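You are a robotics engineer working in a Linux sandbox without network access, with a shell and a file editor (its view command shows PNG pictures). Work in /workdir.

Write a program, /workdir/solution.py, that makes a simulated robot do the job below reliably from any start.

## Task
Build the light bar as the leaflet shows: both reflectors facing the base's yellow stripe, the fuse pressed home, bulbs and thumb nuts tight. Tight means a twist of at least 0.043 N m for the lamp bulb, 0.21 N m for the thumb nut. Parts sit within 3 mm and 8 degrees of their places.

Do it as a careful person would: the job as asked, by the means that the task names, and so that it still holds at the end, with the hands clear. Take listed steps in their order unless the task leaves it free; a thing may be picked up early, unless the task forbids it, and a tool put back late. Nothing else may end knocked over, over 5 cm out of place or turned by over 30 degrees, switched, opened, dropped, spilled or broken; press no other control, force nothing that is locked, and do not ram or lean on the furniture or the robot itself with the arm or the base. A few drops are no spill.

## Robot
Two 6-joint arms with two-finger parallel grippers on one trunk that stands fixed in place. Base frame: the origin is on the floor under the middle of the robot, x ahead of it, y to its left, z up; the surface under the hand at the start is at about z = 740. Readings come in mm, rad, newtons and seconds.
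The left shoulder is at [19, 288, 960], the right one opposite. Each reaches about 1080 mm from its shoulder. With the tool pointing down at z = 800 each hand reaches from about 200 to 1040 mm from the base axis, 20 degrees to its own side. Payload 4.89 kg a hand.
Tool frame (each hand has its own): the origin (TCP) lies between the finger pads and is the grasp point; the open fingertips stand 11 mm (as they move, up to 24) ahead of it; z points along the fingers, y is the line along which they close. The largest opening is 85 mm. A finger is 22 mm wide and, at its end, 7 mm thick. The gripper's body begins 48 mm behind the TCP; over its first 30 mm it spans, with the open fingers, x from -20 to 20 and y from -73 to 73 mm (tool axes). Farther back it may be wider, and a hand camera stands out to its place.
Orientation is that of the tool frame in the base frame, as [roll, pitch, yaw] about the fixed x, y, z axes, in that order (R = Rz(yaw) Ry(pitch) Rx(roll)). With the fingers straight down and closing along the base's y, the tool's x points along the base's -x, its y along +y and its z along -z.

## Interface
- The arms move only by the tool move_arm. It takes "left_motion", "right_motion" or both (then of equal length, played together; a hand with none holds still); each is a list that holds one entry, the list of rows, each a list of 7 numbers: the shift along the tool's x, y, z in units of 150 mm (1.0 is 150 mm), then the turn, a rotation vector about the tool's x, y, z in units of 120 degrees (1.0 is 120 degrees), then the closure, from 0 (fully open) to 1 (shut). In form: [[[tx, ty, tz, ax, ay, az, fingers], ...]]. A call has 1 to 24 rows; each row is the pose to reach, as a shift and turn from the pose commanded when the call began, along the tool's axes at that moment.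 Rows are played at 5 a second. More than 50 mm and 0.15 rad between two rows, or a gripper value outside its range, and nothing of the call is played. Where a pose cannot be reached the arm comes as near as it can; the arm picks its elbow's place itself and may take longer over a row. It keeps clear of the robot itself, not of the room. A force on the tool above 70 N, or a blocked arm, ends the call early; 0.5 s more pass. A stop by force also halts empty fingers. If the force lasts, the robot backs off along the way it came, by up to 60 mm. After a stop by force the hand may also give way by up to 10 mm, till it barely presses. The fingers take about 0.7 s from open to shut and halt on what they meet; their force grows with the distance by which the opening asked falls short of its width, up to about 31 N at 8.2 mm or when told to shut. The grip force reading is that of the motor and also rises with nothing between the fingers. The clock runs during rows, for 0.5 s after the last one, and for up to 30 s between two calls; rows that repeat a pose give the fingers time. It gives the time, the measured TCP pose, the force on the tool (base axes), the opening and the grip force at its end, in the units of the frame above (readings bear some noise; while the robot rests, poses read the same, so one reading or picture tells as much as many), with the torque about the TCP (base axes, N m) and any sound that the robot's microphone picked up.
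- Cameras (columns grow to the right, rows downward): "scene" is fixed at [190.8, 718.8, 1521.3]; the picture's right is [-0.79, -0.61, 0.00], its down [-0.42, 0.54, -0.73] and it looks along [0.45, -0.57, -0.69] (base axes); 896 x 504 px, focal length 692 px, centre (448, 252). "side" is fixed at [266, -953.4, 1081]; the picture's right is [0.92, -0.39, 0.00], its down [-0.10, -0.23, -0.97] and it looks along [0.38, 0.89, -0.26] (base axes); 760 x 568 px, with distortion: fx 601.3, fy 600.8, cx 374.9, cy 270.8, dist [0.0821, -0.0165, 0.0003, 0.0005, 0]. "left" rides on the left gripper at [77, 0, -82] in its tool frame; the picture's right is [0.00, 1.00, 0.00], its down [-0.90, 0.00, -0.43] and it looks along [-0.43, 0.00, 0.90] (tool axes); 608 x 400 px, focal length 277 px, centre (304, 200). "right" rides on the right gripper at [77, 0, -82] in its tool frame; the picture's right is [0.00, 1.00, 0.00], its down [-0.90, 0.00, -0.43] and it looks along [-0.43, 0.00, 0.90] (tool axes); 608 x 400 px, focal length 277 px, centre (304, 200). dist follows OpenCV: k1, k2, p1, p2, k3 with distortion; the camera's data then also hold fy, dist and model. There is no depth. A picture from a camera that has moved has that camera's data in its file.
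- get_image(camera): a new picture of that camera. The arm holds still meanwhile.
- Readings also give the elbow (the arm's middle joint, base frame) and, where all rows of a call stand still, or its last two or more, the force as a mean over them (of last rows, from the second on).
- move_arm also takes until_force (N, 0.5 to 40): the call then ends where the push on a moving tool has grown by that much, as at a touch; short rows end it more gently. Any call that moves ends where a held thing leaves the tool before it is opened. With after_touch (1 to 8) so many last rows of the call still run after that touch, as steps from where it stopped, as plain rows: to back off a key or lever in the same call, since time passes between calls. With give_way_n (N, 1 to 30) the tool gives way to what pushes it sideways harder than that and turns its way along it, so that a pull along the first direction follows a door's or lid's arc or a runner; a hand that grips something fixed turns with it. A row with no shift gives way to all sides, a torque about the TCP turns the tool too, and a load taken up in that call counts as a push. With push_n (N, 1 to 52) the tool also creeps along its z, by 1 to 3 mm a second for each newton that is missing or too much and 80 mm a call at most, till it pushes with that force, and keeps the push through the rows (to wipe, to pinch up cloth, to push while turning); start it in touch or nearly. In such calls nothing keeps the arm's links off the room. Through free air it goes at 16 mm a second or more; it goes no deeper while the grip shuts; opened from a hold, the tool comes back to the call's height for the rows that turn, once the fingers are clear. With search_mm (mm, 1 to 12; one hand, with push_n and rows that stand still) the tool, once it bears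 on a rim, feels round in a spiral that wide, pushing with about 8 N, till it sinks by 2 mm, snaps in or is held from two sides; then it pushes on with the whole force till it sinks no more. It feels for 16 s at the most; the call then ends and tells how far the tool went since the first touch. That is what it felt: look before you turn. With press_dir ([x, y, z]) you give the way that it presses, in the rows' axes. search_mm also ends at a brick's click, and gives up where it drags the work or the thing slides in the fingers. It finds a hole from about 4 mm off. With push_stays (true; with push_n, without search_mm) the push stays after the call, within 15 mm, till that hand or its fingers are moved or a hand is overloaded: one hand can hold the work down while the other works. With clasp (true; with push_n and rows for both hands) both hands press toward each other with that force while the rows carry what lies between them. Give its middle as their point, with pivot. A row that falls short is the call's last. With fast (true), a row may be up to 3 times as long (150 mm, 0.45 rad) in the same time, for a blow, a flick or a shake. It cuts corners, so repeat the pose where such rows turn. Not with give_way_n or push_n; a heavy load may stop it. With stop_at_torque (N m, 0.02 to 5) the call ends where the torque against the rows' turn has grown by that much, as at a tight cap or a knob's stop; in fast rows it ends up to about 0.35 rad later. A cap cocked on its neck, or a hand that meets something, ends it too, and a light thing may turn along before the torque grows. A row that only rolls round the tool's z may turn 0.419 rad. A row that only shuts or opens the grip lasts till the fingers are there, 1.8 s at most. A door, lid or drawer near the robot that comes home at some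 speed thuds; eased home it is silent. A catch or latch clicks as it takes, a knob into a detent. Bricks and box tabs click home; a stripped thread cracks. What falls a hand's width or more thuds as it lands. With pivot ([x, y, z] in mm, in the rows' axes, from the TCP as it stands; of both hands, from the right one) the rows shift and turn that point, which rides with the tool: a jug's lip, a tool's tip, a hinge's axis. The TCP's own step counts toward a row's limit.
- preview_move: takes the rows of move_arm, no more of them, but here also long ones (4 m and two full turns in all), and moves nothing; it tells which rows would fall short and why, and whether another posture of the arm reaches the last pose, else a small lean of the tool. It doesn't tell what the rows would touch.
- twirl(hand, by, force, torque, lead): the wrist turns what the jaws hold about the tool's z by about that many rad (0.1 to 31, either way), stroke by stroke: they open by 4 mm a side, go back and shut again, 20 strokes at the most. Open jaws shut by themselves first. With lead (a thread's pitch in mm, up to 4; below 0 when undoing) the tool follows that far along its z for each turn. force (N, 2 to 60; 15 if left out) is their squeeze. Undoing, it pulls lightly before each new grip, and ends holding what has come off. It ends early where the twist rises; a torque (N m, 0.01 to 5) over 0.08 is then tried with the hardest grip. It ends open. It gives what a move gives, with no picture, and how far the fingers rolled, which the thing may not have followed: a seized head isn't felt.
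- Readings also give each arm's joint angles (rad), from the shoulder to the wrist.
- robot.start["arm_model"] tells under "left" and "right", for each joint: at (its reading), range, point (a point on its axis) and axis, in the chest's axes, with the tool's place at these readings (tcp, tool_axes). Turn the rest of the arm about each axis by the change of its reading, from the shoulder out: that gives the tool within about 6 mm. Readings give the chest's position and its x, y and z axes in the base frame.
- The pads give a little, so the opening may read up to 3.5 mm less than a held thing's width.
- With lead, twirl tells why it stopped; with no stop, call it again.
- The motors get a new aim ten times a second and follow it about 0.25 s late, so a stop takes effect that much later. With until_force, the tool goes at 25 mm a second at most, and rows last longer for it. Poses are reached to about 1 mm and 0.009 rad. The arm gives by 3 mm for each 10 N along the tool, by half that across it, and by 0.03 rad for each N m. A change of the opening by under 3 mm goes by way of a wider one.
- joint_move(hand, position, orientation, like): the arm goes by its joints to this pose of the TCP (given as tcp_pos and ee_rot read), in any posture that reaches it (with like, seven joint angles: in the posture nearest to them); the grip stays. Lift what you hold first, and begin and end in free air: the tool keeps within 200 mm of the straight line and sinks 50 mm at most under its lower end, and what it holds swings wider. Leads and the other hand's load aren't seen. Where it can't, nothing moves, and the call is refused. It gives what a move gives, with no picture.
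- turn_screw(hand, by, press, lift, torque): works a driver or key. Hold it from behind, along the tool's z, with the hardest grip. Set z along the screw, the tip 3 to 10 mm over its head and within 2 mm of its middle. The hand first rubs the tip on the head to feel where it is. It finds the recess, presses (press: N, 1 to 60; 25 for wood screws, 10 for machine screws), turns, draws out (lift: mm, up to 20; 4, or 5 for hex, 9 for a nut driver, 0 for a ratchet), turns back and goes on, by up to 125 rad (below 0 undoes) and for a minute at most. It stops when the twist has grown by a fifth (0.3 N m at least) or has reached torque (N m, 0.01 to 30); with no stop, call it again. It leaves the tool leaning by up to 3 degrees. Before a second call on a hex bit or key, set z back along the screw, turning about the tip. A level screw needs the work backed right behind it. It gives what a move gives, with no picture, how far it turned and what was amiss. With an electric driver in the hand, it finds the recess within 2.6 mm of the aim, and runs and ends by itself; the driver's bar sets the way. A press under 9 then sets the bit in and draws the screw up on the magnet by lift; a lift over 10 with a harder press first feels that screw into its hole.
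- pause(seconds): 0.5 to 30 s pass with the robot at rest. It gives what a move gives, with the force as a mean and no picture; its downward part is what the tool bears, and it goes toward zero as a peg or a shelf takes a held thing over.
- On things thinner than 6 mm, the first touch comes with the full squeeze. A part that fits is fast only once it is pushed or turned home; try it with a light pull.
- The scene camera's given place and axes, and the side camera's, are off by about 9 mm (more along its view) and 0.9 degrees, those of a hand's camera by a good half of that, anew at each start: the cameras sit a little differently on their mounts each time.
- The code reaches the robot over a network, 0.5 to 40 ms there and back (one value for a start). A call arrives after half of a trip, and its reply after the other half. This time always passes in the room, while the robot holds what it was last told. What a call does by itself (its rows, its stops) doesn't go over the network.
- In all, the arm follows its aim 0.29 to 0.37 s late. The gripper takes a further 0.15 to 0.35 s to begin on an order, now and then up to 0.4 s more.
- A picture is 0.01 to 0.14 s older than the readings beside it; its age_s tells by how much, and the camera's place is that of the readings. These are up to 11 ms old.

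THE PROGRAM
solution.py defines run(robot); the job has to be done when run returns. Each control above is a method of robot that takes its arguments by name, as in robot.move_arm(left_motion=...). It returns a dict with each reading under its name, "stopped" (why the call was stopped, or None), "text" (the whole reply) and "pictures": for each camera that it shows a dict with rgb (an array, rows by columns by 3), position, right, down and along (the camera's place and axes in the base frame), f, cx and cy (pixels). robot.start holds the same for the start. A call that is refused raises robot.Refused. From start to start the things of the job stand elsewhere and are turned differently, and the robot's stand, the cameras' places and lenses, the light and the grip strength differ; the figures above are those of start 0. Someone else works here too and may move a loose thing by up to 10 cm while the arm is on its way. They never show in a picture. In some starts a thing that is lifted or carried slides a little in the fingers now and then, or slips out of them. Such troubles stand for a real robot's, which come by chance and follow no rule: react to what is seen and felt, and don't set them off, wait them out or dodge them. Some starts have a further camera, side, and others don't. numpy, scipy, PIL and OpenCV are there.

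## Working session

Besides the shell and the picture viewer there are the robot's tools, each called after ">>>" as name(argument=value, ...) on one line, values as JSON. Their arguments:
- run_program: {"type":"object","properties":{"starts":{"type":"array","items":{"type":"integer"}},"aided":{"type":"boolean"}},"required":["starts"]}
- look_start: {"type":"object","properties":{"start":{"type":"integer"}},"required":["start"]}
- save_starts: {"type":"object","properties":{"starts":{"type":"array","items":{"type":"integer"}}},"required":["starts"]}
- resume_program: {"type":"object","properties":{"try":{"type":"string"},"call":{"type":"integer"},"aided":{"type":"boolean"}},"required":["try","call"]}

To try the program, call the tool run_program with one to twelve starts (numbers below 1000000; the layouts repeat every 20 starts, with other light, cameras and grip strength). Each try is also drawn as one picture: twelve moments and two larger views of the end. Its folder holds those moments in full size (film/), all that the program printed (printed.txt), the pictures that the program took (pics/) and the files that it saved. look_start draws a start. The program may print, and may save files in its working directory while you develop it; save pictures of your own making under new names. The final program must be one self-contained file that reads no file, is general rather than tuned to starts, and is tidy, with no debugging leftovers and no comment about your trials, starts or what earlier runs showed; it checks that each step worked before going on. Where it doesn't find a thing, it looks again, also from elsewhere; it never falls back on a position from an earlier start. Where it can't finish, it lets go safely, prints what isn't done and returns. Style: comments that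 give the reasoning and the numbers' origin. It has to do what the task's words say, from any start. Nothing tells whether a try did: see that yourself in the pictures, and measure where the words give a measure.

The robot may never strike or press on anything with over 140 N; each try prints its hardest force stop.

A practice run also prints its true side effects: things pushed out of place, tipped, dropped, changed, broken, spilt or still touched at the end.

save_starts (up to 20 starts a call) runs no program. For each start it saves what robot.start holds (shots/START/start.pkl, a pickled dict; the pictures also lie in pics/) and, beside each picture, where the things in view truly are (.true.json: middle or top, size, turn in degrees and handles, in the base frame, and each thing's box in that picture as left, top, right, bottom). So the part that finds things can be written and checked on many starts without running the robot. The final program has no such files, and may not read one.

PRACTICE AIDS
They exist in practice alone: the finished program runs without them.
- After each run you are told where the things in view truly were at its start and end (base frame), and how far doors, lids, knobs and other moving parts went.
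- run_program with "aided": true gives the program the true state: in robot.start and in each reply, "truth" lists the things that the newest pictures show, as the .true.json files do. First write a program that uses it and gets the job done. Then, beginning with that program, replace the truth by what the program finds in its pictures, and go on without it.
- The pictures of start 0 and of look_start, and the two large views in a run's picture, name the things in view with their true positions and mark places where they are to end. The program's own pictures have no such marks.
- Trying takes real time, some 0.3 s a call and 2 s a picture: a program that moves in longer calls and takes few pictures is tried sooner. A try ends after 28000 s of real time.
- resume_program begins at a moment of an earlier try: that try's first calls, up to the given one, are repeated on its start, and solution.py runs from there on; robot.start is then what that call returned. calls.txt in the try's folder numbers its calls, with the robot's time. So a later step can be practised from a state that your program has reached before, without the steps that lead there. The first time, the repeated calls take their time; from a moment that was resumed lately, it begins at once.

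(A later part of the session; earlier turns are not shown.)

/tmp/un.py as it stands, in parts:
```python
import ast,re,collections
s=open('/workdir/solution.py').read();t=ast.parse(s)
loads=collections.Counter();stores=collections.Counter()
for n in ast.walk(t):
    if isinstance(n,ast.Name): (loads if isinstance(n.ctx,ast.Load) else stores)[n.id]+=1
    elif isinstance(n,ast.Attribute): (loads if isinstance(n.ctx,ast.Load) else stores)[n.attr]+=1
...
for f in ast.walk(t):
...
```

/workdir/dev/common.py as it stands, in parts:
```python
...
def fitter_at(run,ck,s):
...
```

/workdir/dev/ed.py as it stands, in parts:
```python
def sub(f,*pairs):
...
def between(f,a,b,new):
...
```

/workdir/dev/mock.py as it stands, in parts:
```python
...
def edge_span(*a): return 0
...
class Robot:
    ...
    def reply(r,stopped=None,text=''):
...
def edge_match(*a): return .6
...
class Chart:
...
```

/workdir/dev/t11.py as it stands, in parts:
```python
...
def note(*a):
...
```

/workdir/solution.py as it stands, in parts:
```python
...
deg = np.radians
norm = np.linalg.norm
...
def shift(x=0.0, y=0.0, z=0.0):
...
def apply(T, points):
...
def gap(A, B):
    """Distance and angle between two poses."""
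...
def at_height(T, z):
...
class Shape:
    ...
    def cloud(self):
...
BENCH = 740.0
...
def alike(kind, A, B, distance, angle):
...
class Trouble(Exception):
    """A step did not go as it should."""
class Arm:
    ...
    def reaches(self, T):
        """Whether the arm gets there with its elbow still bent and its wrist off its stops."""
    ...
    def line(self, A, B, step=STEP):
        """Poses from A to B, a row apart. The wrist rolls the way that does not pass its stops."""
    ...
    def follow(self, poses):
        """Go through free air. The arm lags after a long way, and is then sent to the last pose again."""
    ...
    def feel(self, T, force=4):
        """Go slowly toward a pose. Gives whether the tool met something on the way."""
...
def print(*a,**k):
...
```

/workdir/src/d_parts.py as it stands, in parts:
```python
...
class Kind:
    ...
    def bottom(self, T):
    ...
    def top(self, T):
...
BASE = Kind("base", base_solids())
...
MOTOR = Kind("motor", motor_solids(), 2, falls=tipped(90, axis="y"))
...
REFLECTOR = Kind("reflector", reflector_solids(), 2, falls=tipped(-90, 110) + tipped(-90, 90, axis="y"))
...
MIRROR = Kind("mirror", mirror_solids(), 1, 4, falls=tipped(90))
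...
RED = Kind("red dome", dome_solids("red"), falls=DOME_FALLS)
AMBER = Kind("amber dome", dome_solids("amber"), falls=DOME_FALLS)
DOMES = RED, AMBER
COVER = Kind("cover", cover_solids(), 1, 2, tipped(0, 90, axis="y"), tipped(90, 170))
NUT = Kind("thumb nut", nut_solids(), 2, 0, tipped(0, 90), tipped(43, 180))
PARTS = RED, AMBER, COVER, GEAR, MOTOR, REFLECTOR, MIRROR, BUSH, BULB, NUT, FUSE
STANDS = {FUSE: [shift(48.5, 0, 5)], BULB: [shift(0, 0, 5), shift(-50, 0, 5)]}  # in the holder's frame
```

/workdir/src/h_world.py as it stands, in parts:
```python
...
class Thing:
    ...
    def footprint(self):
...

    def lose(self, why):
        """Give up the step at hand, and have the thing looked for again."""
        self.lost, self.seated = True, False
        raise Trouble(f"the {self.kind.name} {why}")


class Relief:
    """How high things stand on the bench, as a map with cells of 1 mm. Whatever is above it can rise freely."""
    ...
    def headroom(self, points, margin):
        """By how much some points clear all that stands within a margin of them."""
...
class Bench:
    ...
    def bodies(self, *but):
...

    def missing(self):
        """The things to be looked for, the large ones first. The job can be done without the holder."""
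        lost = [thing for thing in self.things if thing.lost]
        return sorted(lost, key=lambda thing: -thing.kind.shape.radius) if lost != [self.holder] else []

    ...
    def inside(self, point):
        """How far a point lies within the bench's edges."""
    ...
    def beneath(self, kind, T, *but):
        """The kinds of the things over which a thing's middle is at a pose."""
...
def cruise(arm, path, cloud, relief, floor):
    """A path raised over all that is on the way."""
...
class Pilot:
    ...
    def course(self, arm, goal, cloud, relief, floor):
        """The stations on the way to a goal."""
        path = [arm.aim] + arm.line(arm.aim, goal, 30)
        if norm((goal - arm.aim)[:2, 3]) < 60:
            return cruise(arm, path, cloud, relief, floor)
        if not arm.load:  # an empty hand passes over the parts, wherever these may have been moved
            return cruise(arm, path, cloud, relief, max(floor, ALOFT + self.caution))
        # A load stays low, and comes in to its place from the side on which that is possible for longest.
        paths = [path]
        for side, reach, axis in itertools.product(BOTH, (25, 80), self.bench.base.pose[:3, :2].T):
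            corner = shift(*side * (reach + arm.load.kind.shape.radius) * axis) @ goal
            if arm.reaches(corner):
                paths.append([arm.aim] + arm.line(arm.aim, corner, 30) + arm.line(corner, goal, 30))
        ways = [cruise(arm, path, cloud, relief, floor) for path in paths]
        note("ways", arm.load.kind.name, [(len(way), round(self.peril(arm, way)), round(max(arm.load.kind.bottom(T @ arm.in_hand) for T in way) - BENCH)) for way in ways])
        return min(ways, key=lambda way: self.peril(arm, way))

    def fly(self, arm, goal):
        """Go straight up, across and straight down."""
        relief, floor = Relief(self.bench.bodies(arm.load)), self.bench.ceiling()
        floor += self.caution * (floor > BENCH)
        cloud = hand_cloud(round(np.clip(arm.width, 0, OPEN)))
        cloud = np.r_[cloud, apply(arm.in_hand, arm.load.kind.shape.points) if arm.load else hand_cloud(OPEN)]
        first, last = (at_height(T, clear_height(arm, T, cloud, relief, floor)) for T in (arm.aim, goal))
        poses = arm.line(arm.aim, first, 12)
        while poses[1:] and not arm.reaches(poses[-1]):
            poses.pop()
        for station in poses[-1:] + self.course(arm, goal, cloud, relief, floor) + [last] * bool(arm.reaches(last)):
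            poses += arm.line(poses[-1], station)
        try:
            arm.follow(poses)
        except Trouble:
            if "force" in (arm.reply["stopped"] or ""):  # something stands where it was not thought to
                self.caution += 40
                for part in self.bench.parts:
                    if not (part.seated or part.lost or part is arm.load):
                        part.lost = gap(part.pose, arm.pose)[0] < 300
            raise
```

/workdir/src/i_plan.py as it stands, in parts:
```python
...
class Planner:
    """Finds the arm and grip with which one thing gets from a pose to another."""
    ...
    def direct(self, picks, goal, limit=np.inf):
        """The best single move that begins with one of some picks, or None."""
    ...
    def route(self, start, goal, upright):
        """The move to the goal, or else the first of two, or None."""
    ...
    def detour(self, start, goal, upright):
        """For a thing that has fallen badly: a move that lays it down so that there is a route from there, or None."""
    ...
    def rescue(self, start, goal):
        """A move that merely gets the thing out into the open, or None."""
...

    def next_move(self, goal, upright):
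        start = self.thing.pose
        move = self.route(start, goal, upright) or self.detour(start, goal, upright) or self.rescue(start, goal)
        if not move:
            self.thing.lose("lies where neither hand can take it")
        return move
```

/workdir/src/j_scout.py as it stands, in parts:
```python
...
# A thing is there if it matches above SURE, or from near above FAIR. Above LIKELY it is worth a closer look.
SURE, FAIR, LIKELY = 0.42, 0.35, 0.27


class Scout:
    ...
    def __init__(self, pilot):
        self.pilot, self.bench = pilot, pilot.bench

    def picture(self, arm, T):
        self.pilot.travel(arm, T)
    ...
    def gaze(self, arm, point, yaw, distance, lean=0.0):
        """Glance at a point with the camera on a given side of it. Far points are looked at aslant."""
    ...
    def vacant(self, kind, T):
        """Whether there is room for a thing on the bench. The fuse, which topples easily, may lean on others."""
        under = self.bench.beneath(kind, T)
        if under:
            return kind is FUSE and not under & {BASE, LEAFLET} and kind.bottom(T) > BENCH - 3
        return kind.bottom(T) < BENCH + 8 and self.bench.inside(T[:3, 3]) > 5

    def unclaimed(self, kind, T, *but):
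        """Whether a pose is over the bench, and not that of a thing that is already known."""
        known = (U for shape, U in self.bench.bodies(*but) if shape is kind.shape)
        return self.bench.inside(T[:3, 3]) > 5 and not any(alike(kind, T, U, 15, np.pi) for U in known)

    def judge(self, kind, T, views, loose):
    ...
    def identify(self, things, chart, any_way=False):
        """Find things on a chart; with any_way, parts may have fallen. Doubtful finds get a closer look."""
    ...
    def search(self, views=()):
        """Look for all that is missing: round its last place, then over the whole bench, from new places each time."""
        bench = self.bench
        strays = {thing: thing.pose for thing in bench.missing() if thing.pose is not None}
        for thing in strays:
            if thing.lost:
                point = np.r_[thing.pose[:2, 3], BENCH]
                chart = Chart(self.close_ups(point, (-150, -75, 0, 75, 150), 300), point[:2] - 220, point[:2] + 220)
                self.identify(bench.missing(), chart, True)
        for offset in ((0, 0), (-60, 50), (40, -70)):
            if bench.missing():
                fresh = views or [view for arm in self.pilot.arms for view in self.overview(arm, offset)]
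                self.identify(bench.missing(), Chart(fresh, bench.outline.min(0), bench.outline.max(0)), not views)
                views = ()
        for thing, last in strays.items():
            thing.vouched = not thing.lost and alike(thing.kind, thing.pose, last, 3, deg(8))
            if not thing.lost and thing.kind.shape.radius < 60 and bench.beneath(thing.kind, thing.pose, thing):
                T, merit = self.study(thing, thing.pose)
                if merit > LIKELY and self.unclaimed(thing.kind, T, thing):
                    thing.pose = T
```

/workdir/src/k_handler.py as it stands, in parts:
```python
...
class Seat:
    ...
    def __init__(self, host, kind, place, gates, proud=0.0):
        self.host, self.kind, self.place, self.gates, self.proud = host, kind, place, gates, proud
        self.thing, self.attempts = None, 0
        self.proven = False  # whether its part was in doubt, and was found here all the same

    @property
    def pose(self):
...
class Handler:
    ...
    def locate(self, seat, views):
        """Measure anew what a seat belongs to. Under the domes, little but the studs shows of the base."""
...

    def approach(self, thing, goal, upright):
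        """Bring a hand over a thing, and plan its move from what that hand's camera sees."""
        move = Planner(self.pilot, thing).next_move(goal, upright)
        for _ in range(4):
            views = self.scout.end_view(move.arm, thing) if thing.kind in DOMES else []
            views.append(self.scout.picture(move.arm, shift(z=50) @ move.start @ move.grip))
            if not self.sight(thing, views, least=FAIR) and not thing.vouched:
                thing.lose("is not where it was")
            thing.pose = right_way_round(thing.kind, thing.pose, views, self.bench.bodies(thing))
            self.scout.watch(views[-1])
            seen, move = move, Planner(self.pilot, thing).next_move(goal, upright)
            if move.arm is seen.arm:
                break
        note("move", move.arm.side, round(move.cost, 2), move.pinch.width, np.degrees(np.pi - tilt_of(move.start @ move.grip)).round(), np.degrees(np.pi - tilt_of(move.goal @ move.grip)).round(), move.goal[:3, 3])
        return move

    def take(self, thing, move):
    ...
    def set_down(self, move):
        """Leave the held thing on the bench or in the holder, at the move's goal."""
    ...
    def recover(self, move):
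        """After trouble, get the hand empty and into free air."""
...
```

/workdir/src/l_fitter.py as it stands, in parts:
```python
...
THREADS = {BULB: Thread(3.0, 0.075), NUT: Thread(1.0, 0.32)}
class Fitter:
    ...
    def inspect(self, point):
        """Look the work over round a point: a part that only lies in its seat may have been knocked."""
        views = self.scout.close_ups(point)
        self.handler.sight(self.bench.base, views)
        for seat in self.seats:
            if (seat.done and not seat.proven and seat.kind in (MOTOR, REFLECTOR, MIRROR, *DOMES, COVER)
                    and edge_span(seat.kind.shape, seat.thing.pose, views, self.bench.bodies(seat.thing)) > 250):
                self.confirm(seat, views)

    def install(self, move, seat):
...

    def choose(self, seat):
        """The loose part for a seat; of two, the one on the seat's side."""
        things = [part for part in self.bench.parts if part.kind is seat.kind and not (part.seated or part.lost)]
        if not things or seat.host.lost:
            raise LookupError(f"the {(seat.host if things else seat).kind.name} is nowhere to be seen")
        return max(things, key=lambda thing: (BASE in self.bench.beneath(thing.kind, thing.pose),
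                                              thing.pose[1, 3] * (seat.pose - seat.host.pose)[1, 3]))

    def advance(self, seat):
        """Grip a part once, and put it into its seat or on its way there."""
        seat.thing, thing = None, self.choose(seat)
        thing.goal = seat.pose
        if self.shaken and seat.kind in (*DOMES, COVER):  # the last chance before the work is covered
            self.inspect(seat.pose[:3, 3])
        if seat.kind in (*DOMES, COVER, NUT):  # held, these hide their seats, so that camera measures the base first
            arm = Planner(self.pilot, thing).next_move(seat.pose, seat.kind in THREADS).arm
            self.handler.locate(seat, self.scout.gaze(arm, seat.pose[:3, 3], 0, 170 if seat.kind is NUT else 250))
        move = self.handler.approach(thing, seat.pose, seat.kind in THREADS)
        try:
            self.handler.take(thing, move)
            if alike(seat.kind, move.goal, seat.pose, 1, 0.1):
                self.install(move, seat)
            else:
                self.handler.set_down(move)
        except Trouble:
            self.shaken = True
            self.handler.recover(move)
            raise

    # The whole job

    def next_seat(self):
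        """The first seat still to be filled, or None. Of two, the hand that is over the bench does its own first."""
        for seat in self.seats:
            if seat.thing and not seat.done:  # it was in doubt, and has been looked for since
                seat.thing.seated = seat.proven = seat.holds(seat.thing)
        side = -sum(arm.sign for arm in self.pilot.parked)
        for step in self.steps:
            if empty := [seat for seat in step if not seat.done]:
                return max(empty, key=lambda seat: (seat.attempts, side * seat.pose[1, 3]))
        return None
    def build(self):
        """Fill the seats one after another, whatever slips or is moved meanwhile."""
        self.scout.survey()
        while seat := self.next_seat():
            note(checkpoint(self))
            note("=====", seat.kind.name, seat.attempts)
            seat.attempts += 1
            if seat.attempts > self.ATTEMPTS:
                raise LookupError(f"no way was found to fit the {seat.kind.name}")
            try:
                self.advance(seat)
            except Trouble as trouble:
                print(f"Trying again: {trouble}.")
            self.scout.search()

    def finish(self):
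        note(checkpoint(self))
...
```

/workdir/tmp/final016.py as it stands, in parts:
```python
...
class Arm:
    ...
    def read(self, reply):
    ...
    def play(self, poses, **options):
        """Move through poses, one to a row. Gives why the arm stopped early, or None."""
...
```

View /workdir/tmp/cs.png

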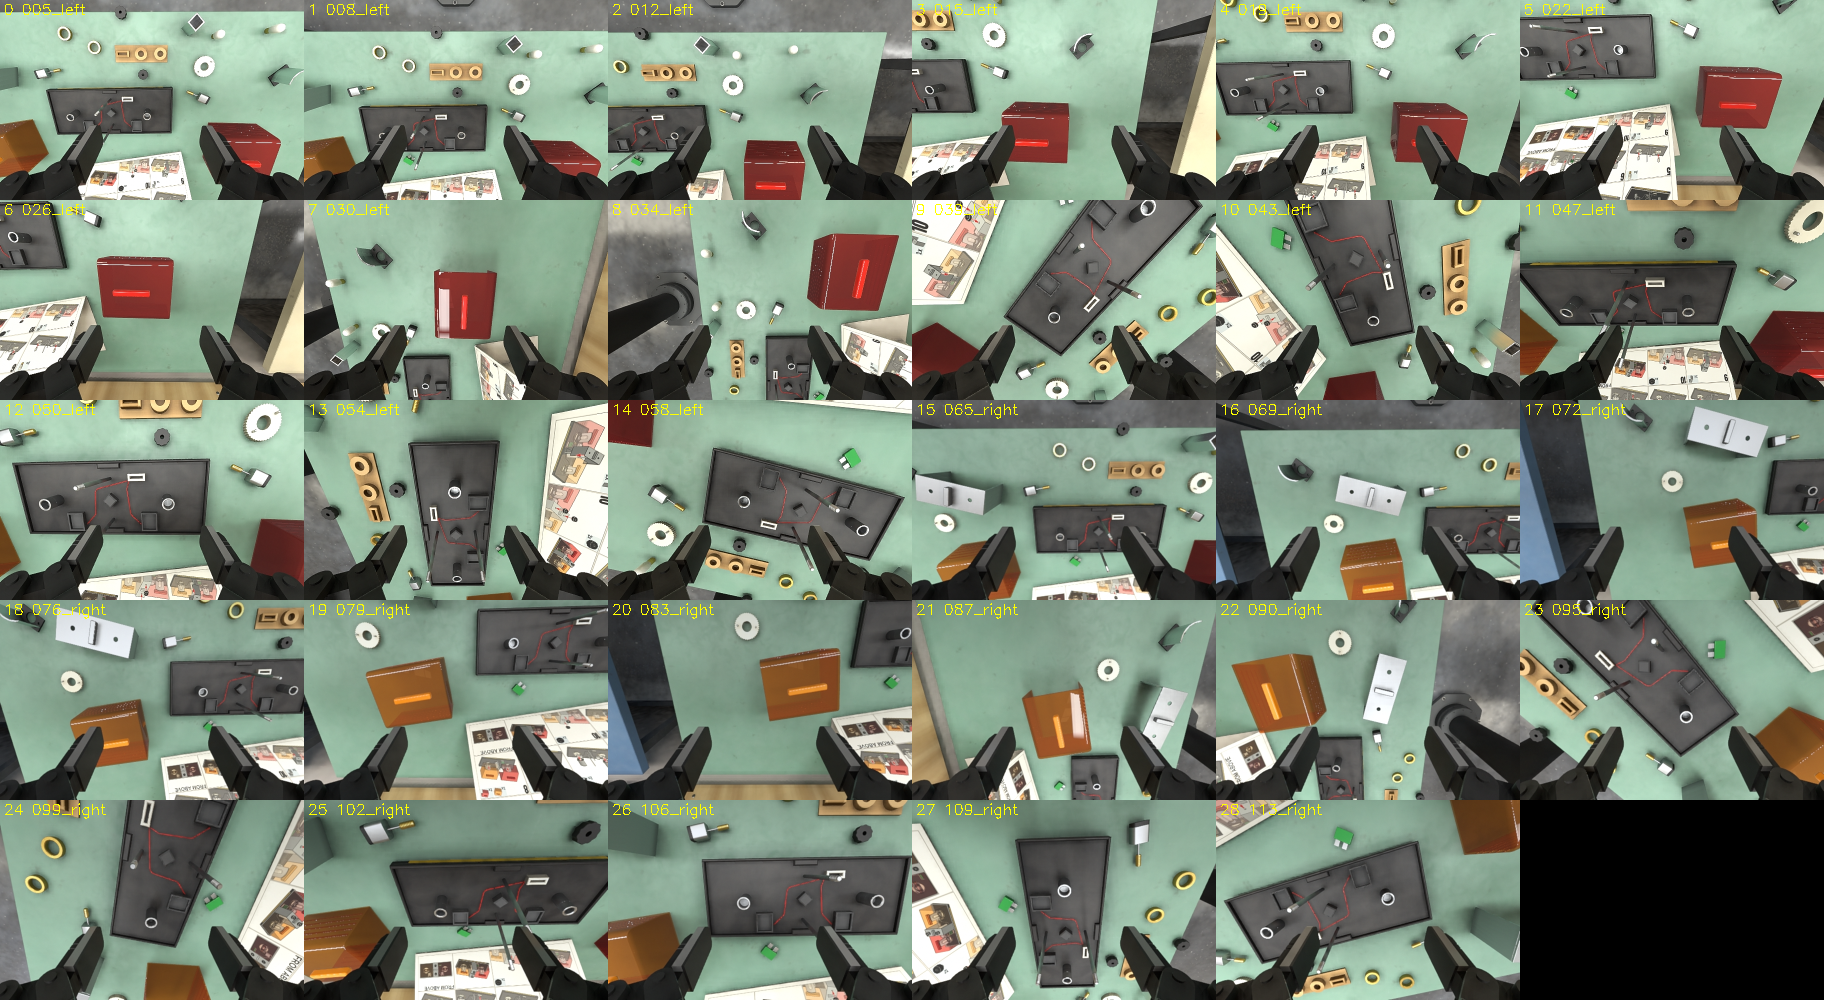

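```bash
cd /workdir/dev; grep -h "until_force" ../runs/01[347]*/log.txt | grep stopped | cut -c1-330 | head -3; cat > /tmp/e.py <<'EOF'
from ed import *
sub('d_parts.py',
'''PARTS = RED''','''HOLLOW = RED, AMBER, COVER
PARTS = RED''')
sub('h_world.py',
'''    def lose(self, why):''','''    def room(self, other):
        """How far it is from another thing, seen from above; below 0 if they overlap."""
        outline = other.footprint()
        return -max(cv2.pointPolygonTest(outline, corner.tolist(), True) for corner in self.footprint()[:, 0])

    def lose(self, why):''',
'''    def missing(self):''','''    def loose(self, *but):
        return [part for part in self.parts if not (part.seated or part.lost or part in but)]

    def missing(self):''',
'''        """The stations on the way to a goal."""
        path = [arm.aim] + arm.line(arm.aim, goal, 30)
        if norm((goal - arm.aim)[:2, 3]) < 60:
            return cruise(arm, path, cloud, relief, floor)
''','''        """The stations on the way to above a goal."""
        if norm((goal - arm.aim)[:2, 3]) < 60:
            above = at_height(goal, max(goal[2, 3], arm.aim[2, 3]))
            return cruise(arm, [arm.aim] + arm.line(arm.aim, above, 30), cloud, relief, floor)
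        path = [arm.aim] + arm.line(arm.aim, goal, 30)
''',
'''        """Go straight up, across and straight down."""''','''        """Go straight up, across and straight down: that slowly, in case something has been put there."""''')
between('h_world.py','''        for station in poses[-1:] + self.course''',None,'''        for station in poses[-1:] + self.course(arm, goal, cloud, relief, floor):
            poses += arm.line(poses[-1], station)
        try:
            arm.follow(poses)
            if gap(last, poses[-1])[0] > 2 and arm.reaches(last) and arm.feel(last, 6):
                raise Trouble(f"the {arm.side} hand has met something")
        except Trouble:
            if arm.reply["stopped"]:  # something stands where it was not thought to
                self.caution += 40
                for part in self.bench.loose(arm.load):
                    part.lost = gap(part.pose, arm.pose)[0] < 300
            raise


''')
between('i_plan.py','''    def next_move(''',None,'''    def next_move(self, goal, upright):
        """The move that best brings the thing nearer to a goal, or None."""
        start = self.thing.pose
        return self.route(start, goal, upright) or self.detour(start, goal, upright) or self.rescue(start, goal)

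    def aside(self):
        """A move that shifts the thing wholly off its place, to the nearest one with room round it, or None."""
        bench, shape, start = self.pilot.bench, self.kind.shape, self.thing.pose
        relief, picks = Relief(bench.bodies()), list(self.picks(start))
        for margin, reach, angle in itertools.product((48, 12), range(60, 400, 20), deg(range(0, 360, 10))):
            halt = shift(reach * np.cos(angle), reach * np.sin(angle), BENCH - self.kind.bottom(start)) @ start
            shadow = apply(halt, shape.cloud[::10]) * [1, 1, 0] + [0, 0, BENCH]
            if relief.headroom(shadow, margin) > -1 and all(bench.inside(point) > 15 for point in shadow):
                if move := self.direct(picks, halt):
                    return move
        return None


''')
sub('j_scout.py',
'''        for part in self.bench.parts:
            if not (part.seated or part.lost or part.vouched):
                sight = part.kind.shape, part.pose, [view], self.bench.bodies(part)
                if edge_span(*sight) > 80 and edge_match(*sight) < 0.1:
                    part.lose("has been moved")
''','''        for part in self.bench.loose():
            sight = part.kind.shape, part.pose, [view], self.bench.bodies(part)
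            if not part.vouched and edge_span(*sight) > 80 and edge_match(*sight) < 0.1:
                part.lose("has been moved")
''',
'''SURE, FAIR, LIKELY = 0.42, 0.35, 0.27
''','''SURE, FAIR, LIKELY = 0.42, 0.35, 0.27
OVERHANG = 12  # mm by which a part at the very edge may seem to be off the bench, whose outline is rough
''',
'''BENCH + 8 and self.bench.inside(T[:3, 3]) > 5''','''BENCH + 8 and self.bench.inside(apply(T, kind.shape.middle)) > -OVERHANG''',
'''        return self.bench.inside(T[:3, 3]) > 5 and not any(alike(kind, T, U, 15, np.pi) for U in known)
''','''        return (self.bench.inside(apply(T, kind.shape.middle)) > -OVERHANG
                and not any(alike(kind, T, U, 15, np.pi) for U in known))
''',
'''                self.identify(bench.missing(), Chart(fresh, bench.outline.min(0), bench.outline.max(0)), not views)
''','''                chart = Chart(fresh, bench.outline.min(0) - 50, bench.outline.max(0) + 50)
                self.identify(bench.missing(), chart, not views)
''')
sub('k_handler.py',
'''        self.thing, self.attempts = None, 0
''','''        self.thing, self.attempts = None, 0
        self.cleared = []  # the parts that were put aside to get at its part
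''',
'''    def approach(self, thing, goal, upright):
        """Bring a hand over a thing, and plan its move from what that hand's camera sees."""
        move = Planner(self.pilot, thing).next_move(goal, upright)
''','''    def approach(self, thing, move, plan):
        """Bring a move's hand over a thing, and plan the move anew from what that hand's camera sees."""
''',
'''            seen, move = move, Planner(self.pilot, thing).next_move(goal, upright)
''','''            seen, move = move, plan(Planner(self.pilot, thing))
            if not move:
                raise Trouble(f"the {thing.kind.name} is hemmed in")
''')
sub('l_fitter.py','(MOTOR, REFLECTOR, MIRROR, *DOMES, COVER)','(MOTOR, REFLECTOR, MIRROR, *HOLLOW)',
'''            try:
                self.advance(seat)
            except Trouble as trouble:
                print(f"Trying again: {trouble}.")
            self.scout.search()
''','''            missing = self.bench.missing()
            try:
                self.advance(seat)
            except Trouble as trouble:
                print(f"Trying again: {trouble}.")
                missing = []
            if self.bench.missing() != missing:
                self.scout.search()
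''')
between('l_fitter.py','''    def choose(''','''    # The whole job''','''    def choose(self, seat):
        """The part for a seat; of two, the one on the seat's side. If none is known, it is looked for once more."""
        things = [part for part in self.bench.parts if part.kind is seat.kind and not part.seated]
        if seat.host.lost or all(thing.lost for thing in things):
            self.scout.search()
        if seat.host.lost:
            raise LookupError("the base is nowhere to be seen")
        return max((thing for thing in things if not thing.lost), default=things[0],
                   key=lambda thing: (BASE in self.bench.beneath(thing.kind, thing.pose),
                                      thing.pose[1, 3] * (seat.pose - seat.host.pose)[1, 3]))

    def obstacles(self, thing, hemmed):
        """The loose parts that may hide a missing thing, or hem a thing in, or else reach over it; the nearest first."""
        parts = self.bench.loose(thing)
        if thing.pose is not None:
            parts.sort(key=thing.room)
        if thing.lost:
            return [part for part in parts if part.kind in HOLLOW]
        if hemmed:
            return [part for part in parts if thing.room(part) < 75]  # half the open hand's width
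        return [part for part in parts if thing.room(part) < 0 and part.kind.top(part.pose) > thing.kind.top(thing.pose)]

    def transfer(self, thing, move, plan, seat):
        """Take a thing, and put it where its plan says: into the seat, or down somewhere else."""
        move = self.handler.approach(thing, move, plan)
        try:
            self.handler.take(thing, move)
            if alike(thing.kind, move.goal, seat.pose, 1, 0.1):
                self.install(move, seat)
            else:
                self.handler.set_down(move)
        except Trouble:
            self.shaken = True
            self.handler.recover(move)
            raise

    def advance(self, seat):
        """Grip a part once, and put it into its seat, on its way there, or out of the way."""
        def plan(planner):
            return planner.next_move(seat.pose, upright=seat.kind in THREADS)

        seat.thing, thing = None, self.choose(seat)
        move = None if thing.lost else plan(Planner(self.pilot, thing))
        for part in self.obstacles(thing, hemmed=not move):
            if part not in seat.cleared and (aside := Planner(self.pilot, part).aside()):
                self.transfer(part, aside, Planner.aside, seat)
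                seat.cleared.append(part)
                return
        if thing.lost:
            raise LookupError(f"the {thing.kind.name} is nowhere to be seen")
        if not move:
            thing.lose("lies where neither hand can take it")
        thing.goal = seat.pose
        if self.shaken and seat.kind in HOLLOW:  # the last chance before the work is covered
            self.inspect(seat.pose[:3, 3])
        if seat.kind in (*HOLLOW, NUT):  # held, these hide their seats, so the same camera measures the base first
            views = self.scout.gaze(move.arm, seat.pose[:3, 3], 0, 170 if seat.kind is NUT else 250)
            self.handler.locate(seat, views)
        self.transfer(thing, move, plan, seat)

''')
EOF
PYTHONPATH=. python /tmp/e.py; python build.py final; awk 'length>120{print FNR": "length": "$0}' ../solution.py; ls ../tmp/det*.pkl; sed -n 60,140p mock.py; cat x3.py
```

```text
190 move_arm right 6 {'until_force': 4} t=362.9 [720.0, -96.1, 786.1] [3.138, -0.173, -2.429] F [-1.3, 0.7, 0.6] M [0.02, -0.02, 0.04] w 48.4 0.0 stopped in row 6 (right hand): the force on the tool changed by as much as was asked; the commanded pose now lies on the row's line, as far along as the tool got  {'stopped in row 6 (r
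1255 move_arm right 4 {'until_force': 4} t=2612.2 [802.1, -98.3, 919.8] [3.138, -0.005, -1.62] F [-0.5, -0.7, -3.5] M [-0.08, -0.03, 0.13] w 10.2 28.2 stopped in row 4 (right hand): the force on the tool changed by as much as was asked; the commanded pose now lies on the row's line, as far along as the tool got  {'stopped in row
1264 move_arm right 4 {'until_force': 4} t=2624.9 [801.2, -98.1, 909.1] [3.14, -0.004, -1.62] F [-1.3, 0.8, -1.2] M [0.0, -0.01, -0.03] w 10.2 28.8 stopped in row 4 (right hand): the force on the tool changed by as much as was asked; the commanded pose now lies on the row's line, as far along as the tool got  {'stopped in row 4 
2226 lines
2135: 121:         """The loose parts that may hide a missing thing, or hem a thing in, or else reach over it; the nearest first."""
2143: 121:         return [part for part in parts if thing.room(part) < 0 and part.kind.top(part.pose) > thing.kind.top(thing.pose)]
../tmp/det0.pkl
../tmp/det1.pkl
../tmp/det11.pkl
../tmp/det15.pkl
../tmp/det17.pkl
../tmp/det18.pkl
../tmp/det4.pkl
../tmp/det8.pkl
            if 'push_n' in k:
                way=r.T[h][:3,:3]@k['press_dir'];d=.4*k['push_n'];w=r.load[h] and r.load[h][0]
                if w and w.kind is FUSE and k['push_n']>=20 and seat_of(w): w.fast=True
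                if w: d=min(d,support(w)) if way[2]<0 else d*(not w.fast)
                T=shift(*way*d)@r.T[h]
            r.T[h]=T;r.carry(h)
            if r.load[h] and support(r.load[h][0])<-1.5 and step>2: r.T[h]=shift(z=-support(r.load[h][0]))@T;r.carry(h);return r.reply('force')
            if r.load[h] and step>10 and R.random()<chance/25 and support(r.load[h][0])>12: r.drop(h,True);r.w[h]=85*(1-row[6]);return r.reply('left the tool')
        want=85*(1-rows[-1][6])
        if r.load[h]:
            if want>r.w[h]: r.drop(h);r.w[h]=want
        else:
            if want<r.w[h]-1:
                c=[(norm(apply(inv(r.real(h))@T,p.point)-[0,0,tip_of(p.width)-4])+60*(1-abs((inv(r.real(h))@T@turn(z=p.yaw))[1,1])),w,p,T) for w in W if w.kind in PINCHES for p in PINCHES[w.kind] for T in twins(w.kind,w.pose,24) if want<p.width<r.w[h]]
                d,w,p,T=min(c,key=lambda x:x[0],default=(99,0,0,0))
                if d<13: G=inv(r.real(h))@w.pose;G[1,3]-=apply(inv(r.real(h))@T,p.point)[1];r.load[h]=w,G;want=p.width
            r.w[h]=want
        return r.reply()
    def twirl(r,hand,by,force,lead,torque=None):
        w=r.load[hand][0];x=seat_of(w);assert x and support(w)<1;w.fast=True;r.drop(hand);r.w[hand]+=9;r.T[hand]=shift(z=-x.proud)@r.T[hand];r.t+=100
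        return {**r.reply('the twist at the wrist rose to the torque asked for'),'fingers rolled':x.proud/lead*6.28}
def nearest(kind,T,d,a):
    c=[w for w in W if w.kind is kind and alike(kind,w.pose,T,d,a)]
    return (min(twins(kind,c[0].pose,360),key=lambda U:gap(U,T)[1]),.65) if c else (T,.1)
def refine(kind,T,views,others=(),leeway=0.,loose=False): return nearest(kind,T,leeway+2.5,.3) if views else (T,0.)
def refine_held(kind,T,view,others,point,*a): return nearest(kind,T,8,.3)
def fit(shape,T,*a,**k): return T
def edge_match(*a): return .6
def right_way_round(k,T,*a): return T
class Swarm:
    def __init__(*a): pass
    def guesses(*a): return []
def fit_mounting(v,b): return b
def best_views(shape,T,views,*a): return views
Scout.spot_base=lambda *a:B.pose
class Chart:
    def __init__(c,views,low,high,cell=2): c.views,c.low,c.high=views,low,high
    def outline(c): return np.float32(B.pose[:2,3]+[[-380,-750],[450,-750],[450,750],[-380,750]])
    def guesses(c,kind,rests,count,allowed,ground=0):
        return [w.pose for w in W if w.kind is kind and np.all(w.pose[:2,3]>c.low) and np.all(w.pose[:2,3]<c.high) and abs(kind.bottom(w.pose)-BENCH-ground)<7 and (kind is FUSE or any(abs(tilt_of(kind.rests[k])-tilt_of(w.pose))<.2 for k in rests)) and allowed(kind,w.pose)]
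r=Robot();t0=time.time();run(r)
print('calls',r.n,'sim',round(r.t),'cpu',round(time.time()-t0),'unseated',[w.kind.name for w in W if w.kind in PARTS and not(seat_of(w) and seat_of(w).host is B and abs(support(w))<1)])
# resumed practice: look again for parts that lie on the base, and stop after a few seats
_b=Fitter.build
def _build(F):
    for t in F.bench.parts:
        if not t.seated and not t.lost and BASE in F.bench.beneath(t.kind,t.pose): t.lost=True
    F.scout.search()
    k=next(i for i,st in enumerate(F.steps) if not all(s.done for s in st));F.steps=F.steps[:k+1]
    _b(F)
Fitter.build=_build
```

```bash
cd /workdir/dev; cat > /tmp/e.py <<'EOF'
from ed import *
sub('h_world.py',
'''        outline = other.footprint()
        return -max(cv2.pointPolygonTest(outline, corner.tolist(), True) for corner in self.footprint()[:, 0])
''','''        pairs = itertools.permutations((self.footprint(), other.footprint()))
        return -max(cv2.pointPolygonTest(a, corner.tolist(), True) for a, b in pairs for corner in b[:, 0])
''',
'''            if arm.reply["stopped"]:  #''','''            if "force" in (arm.reply["stopped"] or ""):  #''')
sub('j_scout.py',
'''        self.pilot, self.bench = pilot, pilot.bench
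''','''        self.pilot, self.bench = pilot, pilot.bench
        self.unfound = []  # what the last search did not turn up
''',
'''                views = ()
        for thing, last''','''                views = ()
        self.unfound = bench.missing()
        for thing, last''')
sub('l_fitter.py',
'''            missing = self.bench.missing()
''','',
'''                missing = []
            if self.bench.missing() != missing:
''','''            if self.bench.missing() != self.scout.unfound:
''',
'''"""The loose parts that may hide a missing thing, or hem a thing in, or else reach over it; the nearest first."""''',
'''"""The loose parts that may hide a missing thing, hem a thing in or reach over it; the nearest first."""''',
'''        return [part for part in parts if thing.room(part) < 0 and part.kind.top(part.pose) > thing.kind.top(thing.pose)]
''','''        top = thing.kind.top(thing.pose)
        return [part for part in parts if thing.room(part) < 0 and part.kind.top(part.pose) > top]
''')
EOF
PYTHONPATH=. python /tmp/e.py; python build.py final; python /tmp/un.py; python mock.py 0 2 0.3 | grep -v "ways\|move " | tail -12
cat > t12.py <<'EOF'
# can every part be put aside on every layout?
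exec(open('/workdir/dev/common.py').read())
import time
os.environ['NOTES']='0'
for run in sys.argv[1:]:
    ck=min(int(os.path.basename(f)[2:-4]) for f in glob.glob(f'/workdir/runs/{run}/ck*.pkl'))
    F=fitter_at(run,ck,int(run.split('start')[1]));out=[]
    for p in F.bench.loose():
        t=time.time();m=Planner(F.pilot,p).aside()
        if p.kind in HOLLOW or not m: out.append(f"{p.kind.name}:{'NONE' if not m else (round(gap(m.goal,p.pose)[0]),round(float(m.cost),1))} {time.time()-t:.1f}s")
    print(run,*out)
EOF
python t12.py 017_start21{0,1,2,3,4,5,6,7,8,9} 013_start10{0,1,2,3,4,5} 014_start10{6,7,8,9}
```

```text
2227 lines
unused ['run', '__init__', '_']
Trying again: the motor is not between the fingers.
Trying again: the motor is not between the fingers.
Trying again: the motor is not between the fingers.
Trying again: the motor is not between the fingers.
Trying again: the motor is not between the fingers.
Trying again: the motor is not between the fingers.
  * moved thumb nut
Trying again: the motor is not between the fingers.
Trying again: the motor is not between the fingers.
Stopping: no way was found to fit the motor.
Not fitted: motor, motor, bulb, bulb, reflector, reflector, fuse, mirror, red dome, amber dome, cover, thumb nut, thumb nut.
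calls 637 sim 882 cpu 120 unseated ['red dome', 'amber dome', 'cover', 'motor', 'motor', 'reflector', 'reflector', 'mirror', 'bulb', 'bulb', 'thumb nut', 'thumb nut', 'fuse']
017_start210 red dome:(200, 0.5) 0.4s amber dome:(200, 0.5) 0.2s cover:(200, 0.0) 0.3s
017_start211 red dome:(200, 0.6) 0.2s amber dome:(200, 0.1) 0.2s cover:(280, 0.0) 0.2s
017_start212 red dome:(220, 0.1) 0.2s amber dome:(200, 2.4) 0.3s cover:(200, 0.0) 0.2s
017_start213 red dome:(200, 3.9) 0.2s amber dome:(200, 3.9) 0.2s cover:(280, 0.0) 0.2s
017_start214 red dome:(180, 1.7) 0.2s amber dome:(200, 0.5) 0.2s cover:(280, 0.0) 0.2s
017_start215 red dome:(260, 0.5) 0.2s amber dome:(200, 3.8) 0.2s cover:(120, 0.0) 0.2s
017_start216 red dome:(180, 0.0) 0.2s amber dome:(180, 0.1) 0.2s cover:(300, 0.0) 0.2s
017_start217 red dome:(200, 0.1) 0.2s amber dome:(260, 0.1) 0.2s cover:(200, 0.0) 0.2s
017_start218 red dome:(180, 0.0) 0.2s amber dome:(200, 1.1) 0.2s cover:(260, 0.0) 0.2s
017_start219 red dome:(180, 0.5) 0.2s amber dome:(340, 0.5) 0.3s cover:(200, 0.0) 0.2s
013_start100 red dome:(220, 1.3) 0.2s amber dome:(200, 0.0) 0.2s cover:(240, 0.0) 0.2s
013_start101 red dome:(180, 0.0) 0.2s amber dome:(200, 0.1) 0.2s cover:(180, 0.1) 0.2s
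013_start102 red dome:(180, 3.8) 0.2s amber dome:(220, 2.5) 0.2s cover:(200, 0.1) 0.2s
013_start103 red dome:(180, 1.2) 0.2s amber dome:(200, 1.2) 0.2s cover:(200, 0.0) 0.2s
013_start104 red dome:(200, 0.0) 0.2s amber dome:(180, 5.3) 0.2s cover:(120, 0.1) 0.2s
013_start105 red dome:(180, 3.9) 0.2s amber dome:(200, 3.9) 0.2s cover:(180, 0.0) 0.2s
014_start106 red dome:(240, 1.3) 0.2s amber dome:(200, 0.1) 0.2s cover:(120, 0.1) 0.2s
014_start107 red dome:(240, 0.1) 0.2s amber dome:(160, 0.5) 0.3s cover:(200, 0.0) 0.2s
014_start108 red dome:(200, 2.4) 0.2s amber dome:(240, 1.7) 0.2s cover:(200, 0.0) 0.2s
014_start109 red dome:(180, 0.1) 0.2s amber dome:(180, 0.0) 0.2s cover:(200, 0.0) 0.2s
```

```bash
cd /workdir/dev; cat > /tmp/e.py <<'EOF'
from ed import *
between('i_plan.py','''    def aside(''',None,'''    def aside(self):
        """A move that shifts the thing wholly off its place, to a near one with room round it, or None."""
        bench, start = self.pilot.bench, self.thing.pose
        relief, picks = Relief(bench.bodies()), list(self.picks(start))
        best, limit = None, np.inf
        for reach, angle in itertools.product(range(60, 400, 20), deg(range(0, 360, 10))):
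            halt = shift(reach * np.cos(angle), reach * np.sin(angle), BENCH - self.kind.bottom(start)) @ start
            shadow = apply(halt, self.kind.shape.points[::3]) * [1, 1, 0] + [0, 0, BENCH + 1]
            if relief.headroom(shadow, 12) > 0 and all(bench.inside(point) > 15 for point in shadow):
                cost = reach / 100 + 3 * (relief.headroom(shadow, 48) < 0)
                if move := self.direct(picks, halt, limit - cost):
                    best, limit = move, cost + move.cost
        return best


''')
EOF
PYTHONPATH=. python /tmp/e.py; python t12.py 017_start21{2,3,5} 013_start10{2,4,5}; python mock.py 0 2 0.3 | grep -v "ways" | head -30
```

```text
017_start212 red dome:(220, 0.1) 0.4s amber dome:(200, 0.1) 0.3s cover:(200, 0.0) 0.3s
017_start213 red dome:(200, 2.4) 0.3s amber dome:(200, 0.1) 0.3s cover:(280, 0.0) 0.2s
017_start215 red dome:(260, 0.5) 0.2s amber dome:(240, 0.0) 0.2s cover:(120, 0.0) 0.2s
013_start102 red dome:(220, 0.5) 0.3s amber dome:(220, 2.5) 0.2s cover:(200, 0.1) 0.2s
013_start104 red dome:(200, 0.0) 0.2s amber dome:(220, 2.4) 0.2s cover:(120, 0.1) 0.3s
013_start105 red dome:(180, 2.4) 0.2s amber dome:(220, 0.1) 0.3s cover:(180, 0.0) 0.2s
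    move right 0.23 32.6 0.0 0.0 [ 717.08 -160.22  754.14]
    move right 0.3 32.6 0.0 0.0 [722.02  49.72 753.91]
    move right 0.33 56 0.0 0.0 [ 717.08 -160.21  764.14]
    move left 0.53 56 0.0 0.0 [722.02  49.73 763.91]
    move left 2.57 24 20.0 20.0 [745.23  15.67 759.44]
  * fell motor 50 tilt 90 
Trying again: the motor has slipped out of the fingers.
  * moved fuse
    move left 0.41 30 0.0 0.0 [401.64  19.52 752.  ]
    move left 7.43 30 50.0 40.0 [745.23  15.67 759.44]
  * fell motor 50 tilt 90 
Trying again: the motor has slipped out of the fingers.
    move left 3.58 22.4555075405763 0.0 0.0 [417.46  20.89 752.  ]
Trying again: the motor is not between the fingers.
  * moved fuse
  * moved thumb nut
    move left 3.58 22.4555075405763 0.0 0.0 [417.46  20.89 752.  ]
Trying again: the motor is not between the fingers.
    move left 3.58 22.4555075405763 0.0 0.0 [417.46  20.89 752.  ]
Trying again: the motor is not between the fingers.
    move left 3.58 22.4555075405763 0.0 0.0 [417.46  20.89 752.  ]
Trying again: the motor is not between the fingers.
    move left 3.58 22.4555075405763 0.0 0.0 [417.46  20.89 752.  ]
Trying again: the motor is not between the fingers.
    move left 3.58 22.4555075405763 0.0 0.0 [417.46  20.89 752.  ]
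Trying again: the motor is not between the fingers.
    move left 3.58 22.4555075405763 0.0 0.0 [417.46  20.89 752.  ]
Trying again: the motor is not between the fingers.
  * moved thumb nut
    move left 3.58 22.4555075405763 0.0 0.0 [417.46  20.89 752.  ]
```

```bash
cd /workdir/dev; python build.py 017_start212 143 x3.py
```

```text
2334 lines
```

>>> resume_program(try="017_start212", call=143)

```text
start 212: the program ran to its end; ended at 458 s after 79 calls; force stops 1, the hardest at 86 N; side effects: none; picture: runs/018_start212/film.png
truly, at the start (base frame, mm): light bar base middle [749.0, -15.0, 802.0], turned -94.0 degrees; thrust bush middle [508.0, 147.0, 745.0], turned 30.0 degrees; gear wheel middle [542.0, 231.0, 749.0], turned 168.0 degrees; worm motor middle [600.0, 339.0, 749.0], turned -40.0 degrees; lamp reflector middle [526.0, 408.0, 770.0], turned -90.0 degrees; lens dome middle [744.0, 292.0, 794.0], turned -90.0 degrees; thrust bush middle [592.0, -372.0, 745.0], turned -175.0 degrees; gear wheel middle [565.0, -148.0, 749.0], turned -1.0 degrees; worm motor middle [508.0, -362.0, 749.0], turned 7.0 degrees; lamp reflector middle [624.0, -536.0, 770.0], turned 13.0 degrees; lens dome middle [845.0, -318.0, 794.0], turned 112.0 degrees; diamond mirror middle [800.0, 451.0, 775.0], turned -12.0 degrees; centre cover middle [684.0, -290.0, 790.0], turned -159.0 degrees; lamp bulb middle [630.0, 215.0, 764.0], turned 104.0 degrees; thumb nut middle [583.0, -59.0, 748.0], turned -9.0 degrees; lamp bulb middle [507.0, -5.0, 764.0], turned 178.0 degrees
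truly, at the end (base frame, mm): light bar base middle [749.0, -15.0, 802.0], turned -94.0 degrees; thrust bush middle [757.0, 90.0, 759.0], turned 38.0 degrees; gear wheel middle [542.0, 231.0, 749.0], turned 168.0 degrees; worm motor middle [600.0, 339.0, 749.0], turned -40.0 degrees; lamp reflector middle [526.0, 408.0, 770.0], turned -90.0 degrees; lens dome middle [744.0, 292.0, 794.0], turned -90.0 degrees; thrust bush middle [742.0, -119.0, 759.0], turned -138.0 degrees; gear wheel middle [565.0, -148.0, 749.0], turned -1.0 degrees; worm motor middle [508.0, -362.0, 749.0], turned 7.0 degrees; lamp reflector middle [624.0, -536.0, 770.0], turned 13.0 degrees; lens dome middle [845.0, -318.0, 794.0], turned 112.0 degrees; diamond mirror middle [800.0, 451.0, 775.0], turned -12.0 degrees; centre cover middle [749.0, -518.0, 790.0], turned -157.0 degrees; lamp bulb middle [630.0, 215.0, 764.0], turned 104.0 degrees; thumb nut middle [583.0, -59.0, 748.0], turned -9.0 degrees; lamp bulb middle [507.0, -5.0, 764.0], turned 178.0 degrees
Not fitted: gear, gear, motor, motor, bulb, bulb, reflector, reflector, fuse, mirror, red dome, amber dome, cover, thumb nut, thumb nut.
real 89 cpu 19 MB 178
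```

```bash
cd /workdir/dev; cat > x4.py <<'EOF'
# resumed practice: a dome is stood over a bush behind the program's back
_b=Fitter.build
def _build(F):
    seat=F.next_seat();bush=F.choose(seat);dome=min((p for p in F.bench.parts if p.kind in DOMES),key=bush.room);old=dome.pose
    H=Planner(F.pilot,dome).aside().goal
    for thing in (bush,dome):
        plan=lambda p:p.direct(p.picks(p.thing.pose),H)
        F.transfer(thing,plan(Planner(F.pilot,thing)),plan,seat)
    dome.pose=old;note('STAGED')
    for arm in F.pilot.arms: arm.play(arm.line(arm.aim,shift(z=60)@arm.aim))
    F.steps=F.steps[:1]
    _b(F)
Fitter.build=_build
EOF
ls ../runs/017_start210/ck*.pkl | sort -V | head -2; c=$(ls ../runs/017_start210/ck*.pkl | sort -V | head -1 | grep -o 'ck[0-9]*' | cut -c3-); python build.py 017_start210 $c x4.py; echo $c
```

```text
../runs/017_start210/ck92.pkl
../runs/017_start210/ck117.pkl
2338 lines
92
```

>>> resume_program(try="017_start210", call=92)

```text
start 210: the program ran to its end; ended at 2458 s after 1143 calls; force stops 0; side effects: none; picture: runs/019_start210/film.png
truly, at the start (base frame, mm): light bar base middle [815.0, -133.0, 802.0], turned -94.0 degrees; thrust bush middle [691.0, -193.0, 745.0], turned -137.0 degrees; gear wheel middle [587.0, 190.0, 749.0], turned -112.0 degrees; worm motor middle [714.0, 102.0, 749.0], turned 83.0 degrees; lamp reflector middle [642.0, 323.0, 770.0], turned 170.0 degrees; lens dome middle [799.0, 306.0, 794.0], turned 135.0 degrees; thrust bush middle [684.0, -73.0, 745.0], turned -13.0 degrees; gear wheel middle [593.0, -353.0, 749.0], turned 165.0 degrees; worm motor middle [589.0, -460.0, 749.0], turned -38.0 degrees; lamp reflector middle [617.0, -541.0, 770.0], turned 88.0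 degrees; lens dome middle [962.0, -433.0, 794.0], turned 4.0 degrees; diamond mirror middle [877.0, 114.0, 775.0], turned -110.0 degrees; centre cover middle [743.0, -463.0, 790.0], turned 7.0 degrees; lamp bulb middle [563.0, -69.0, 764.0], turned -170.0 degrees; thumb nut middle [603.0, -177.0, 748.0], turned 142.0 degrees; lamp bulb middle [555.0, -142.0, 764.0], turned 122.0 degrees
truly, at the end (base frame, mm): light bar base middle [815.0, -133.0, 802.0], turned -94.0 degrees; thrust bush middle [962.0, -633.0, 745.0], turned 140.0 degrees; gear wheel middle [587.0, 190.0, 749.0], turned -112.0 degrees; worm motor middle [714.0, 102.0, 749.0], turned 83.0 degrees; lamp reflector middle [642.0, 323.0, 770.0], turned 170.0 degrees; lens dome middle [799.0, 306.0, 794.0], turned 135.0 degrees; thrust bush middle [808.0, -237.0, 759.0], turned -31.0 degrees; gear wheel middle [593.0, -353.0, 749.0], turned 165.0 degrees; worm motor middle [589.0, -460.0, 749.0], turned -38.0 degrees; lamp reflector middle [617.0, -541.0, 770.0], turned 88.0 degrees; lens dome middle [962.0, -632.0, 794.0], turned 4.0 degrees; diamond mirror middle [877.0, 114.0, 775.0], turned -110.0 degrees; centre cover middle [743.0, -463.0, 790.0], turned 7.0 degrees; lamp bulb middle [563.0, -69.0, 764.0], turned -170.0 degrees; thumb nut middle [603.0, -177.0, 748.0], turned 142.0 degrees; lamp bulb middle [555.0, -142.0, 764.0], turned 122.0 degrees
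Trying again: the right hand has met something.
Trying again: the bush is not where it was.
Trying again: the bush lies where neither hand can take it.
Trying again: the bush lies where neither hand can take it.
Trying again: the bush is not where it was.
Trying again: the bush is not where it was.
Trying again: the bush lies where neither hand can take it.
Trying again: the bush is not where it was.
Trying again: the bush lies where neither hand can take it.
Trying again: the bush lies where neither hand can take it.
Trying again: the bush is not where it was.
Trying again: the bush is not where it was.
Trying again: the bush lies where neither hand can take it.
Trying again: the bush is not where it was.
Trying again: the bush lies where neither hand can take it.
Trying again: the bush lies where neither hand can take it.
Trying again: the bush lies where neither hand can take it.
Stopping: no way was found to fit the bush.
Not fitted: bush, gear, gear, motor, motor, bulb, bulb, reflector, reflector, fuse, mirror, red dome, amber dome, cover, thumb nut, thumb nut.
real 1440 cpu 510 MB 740
```

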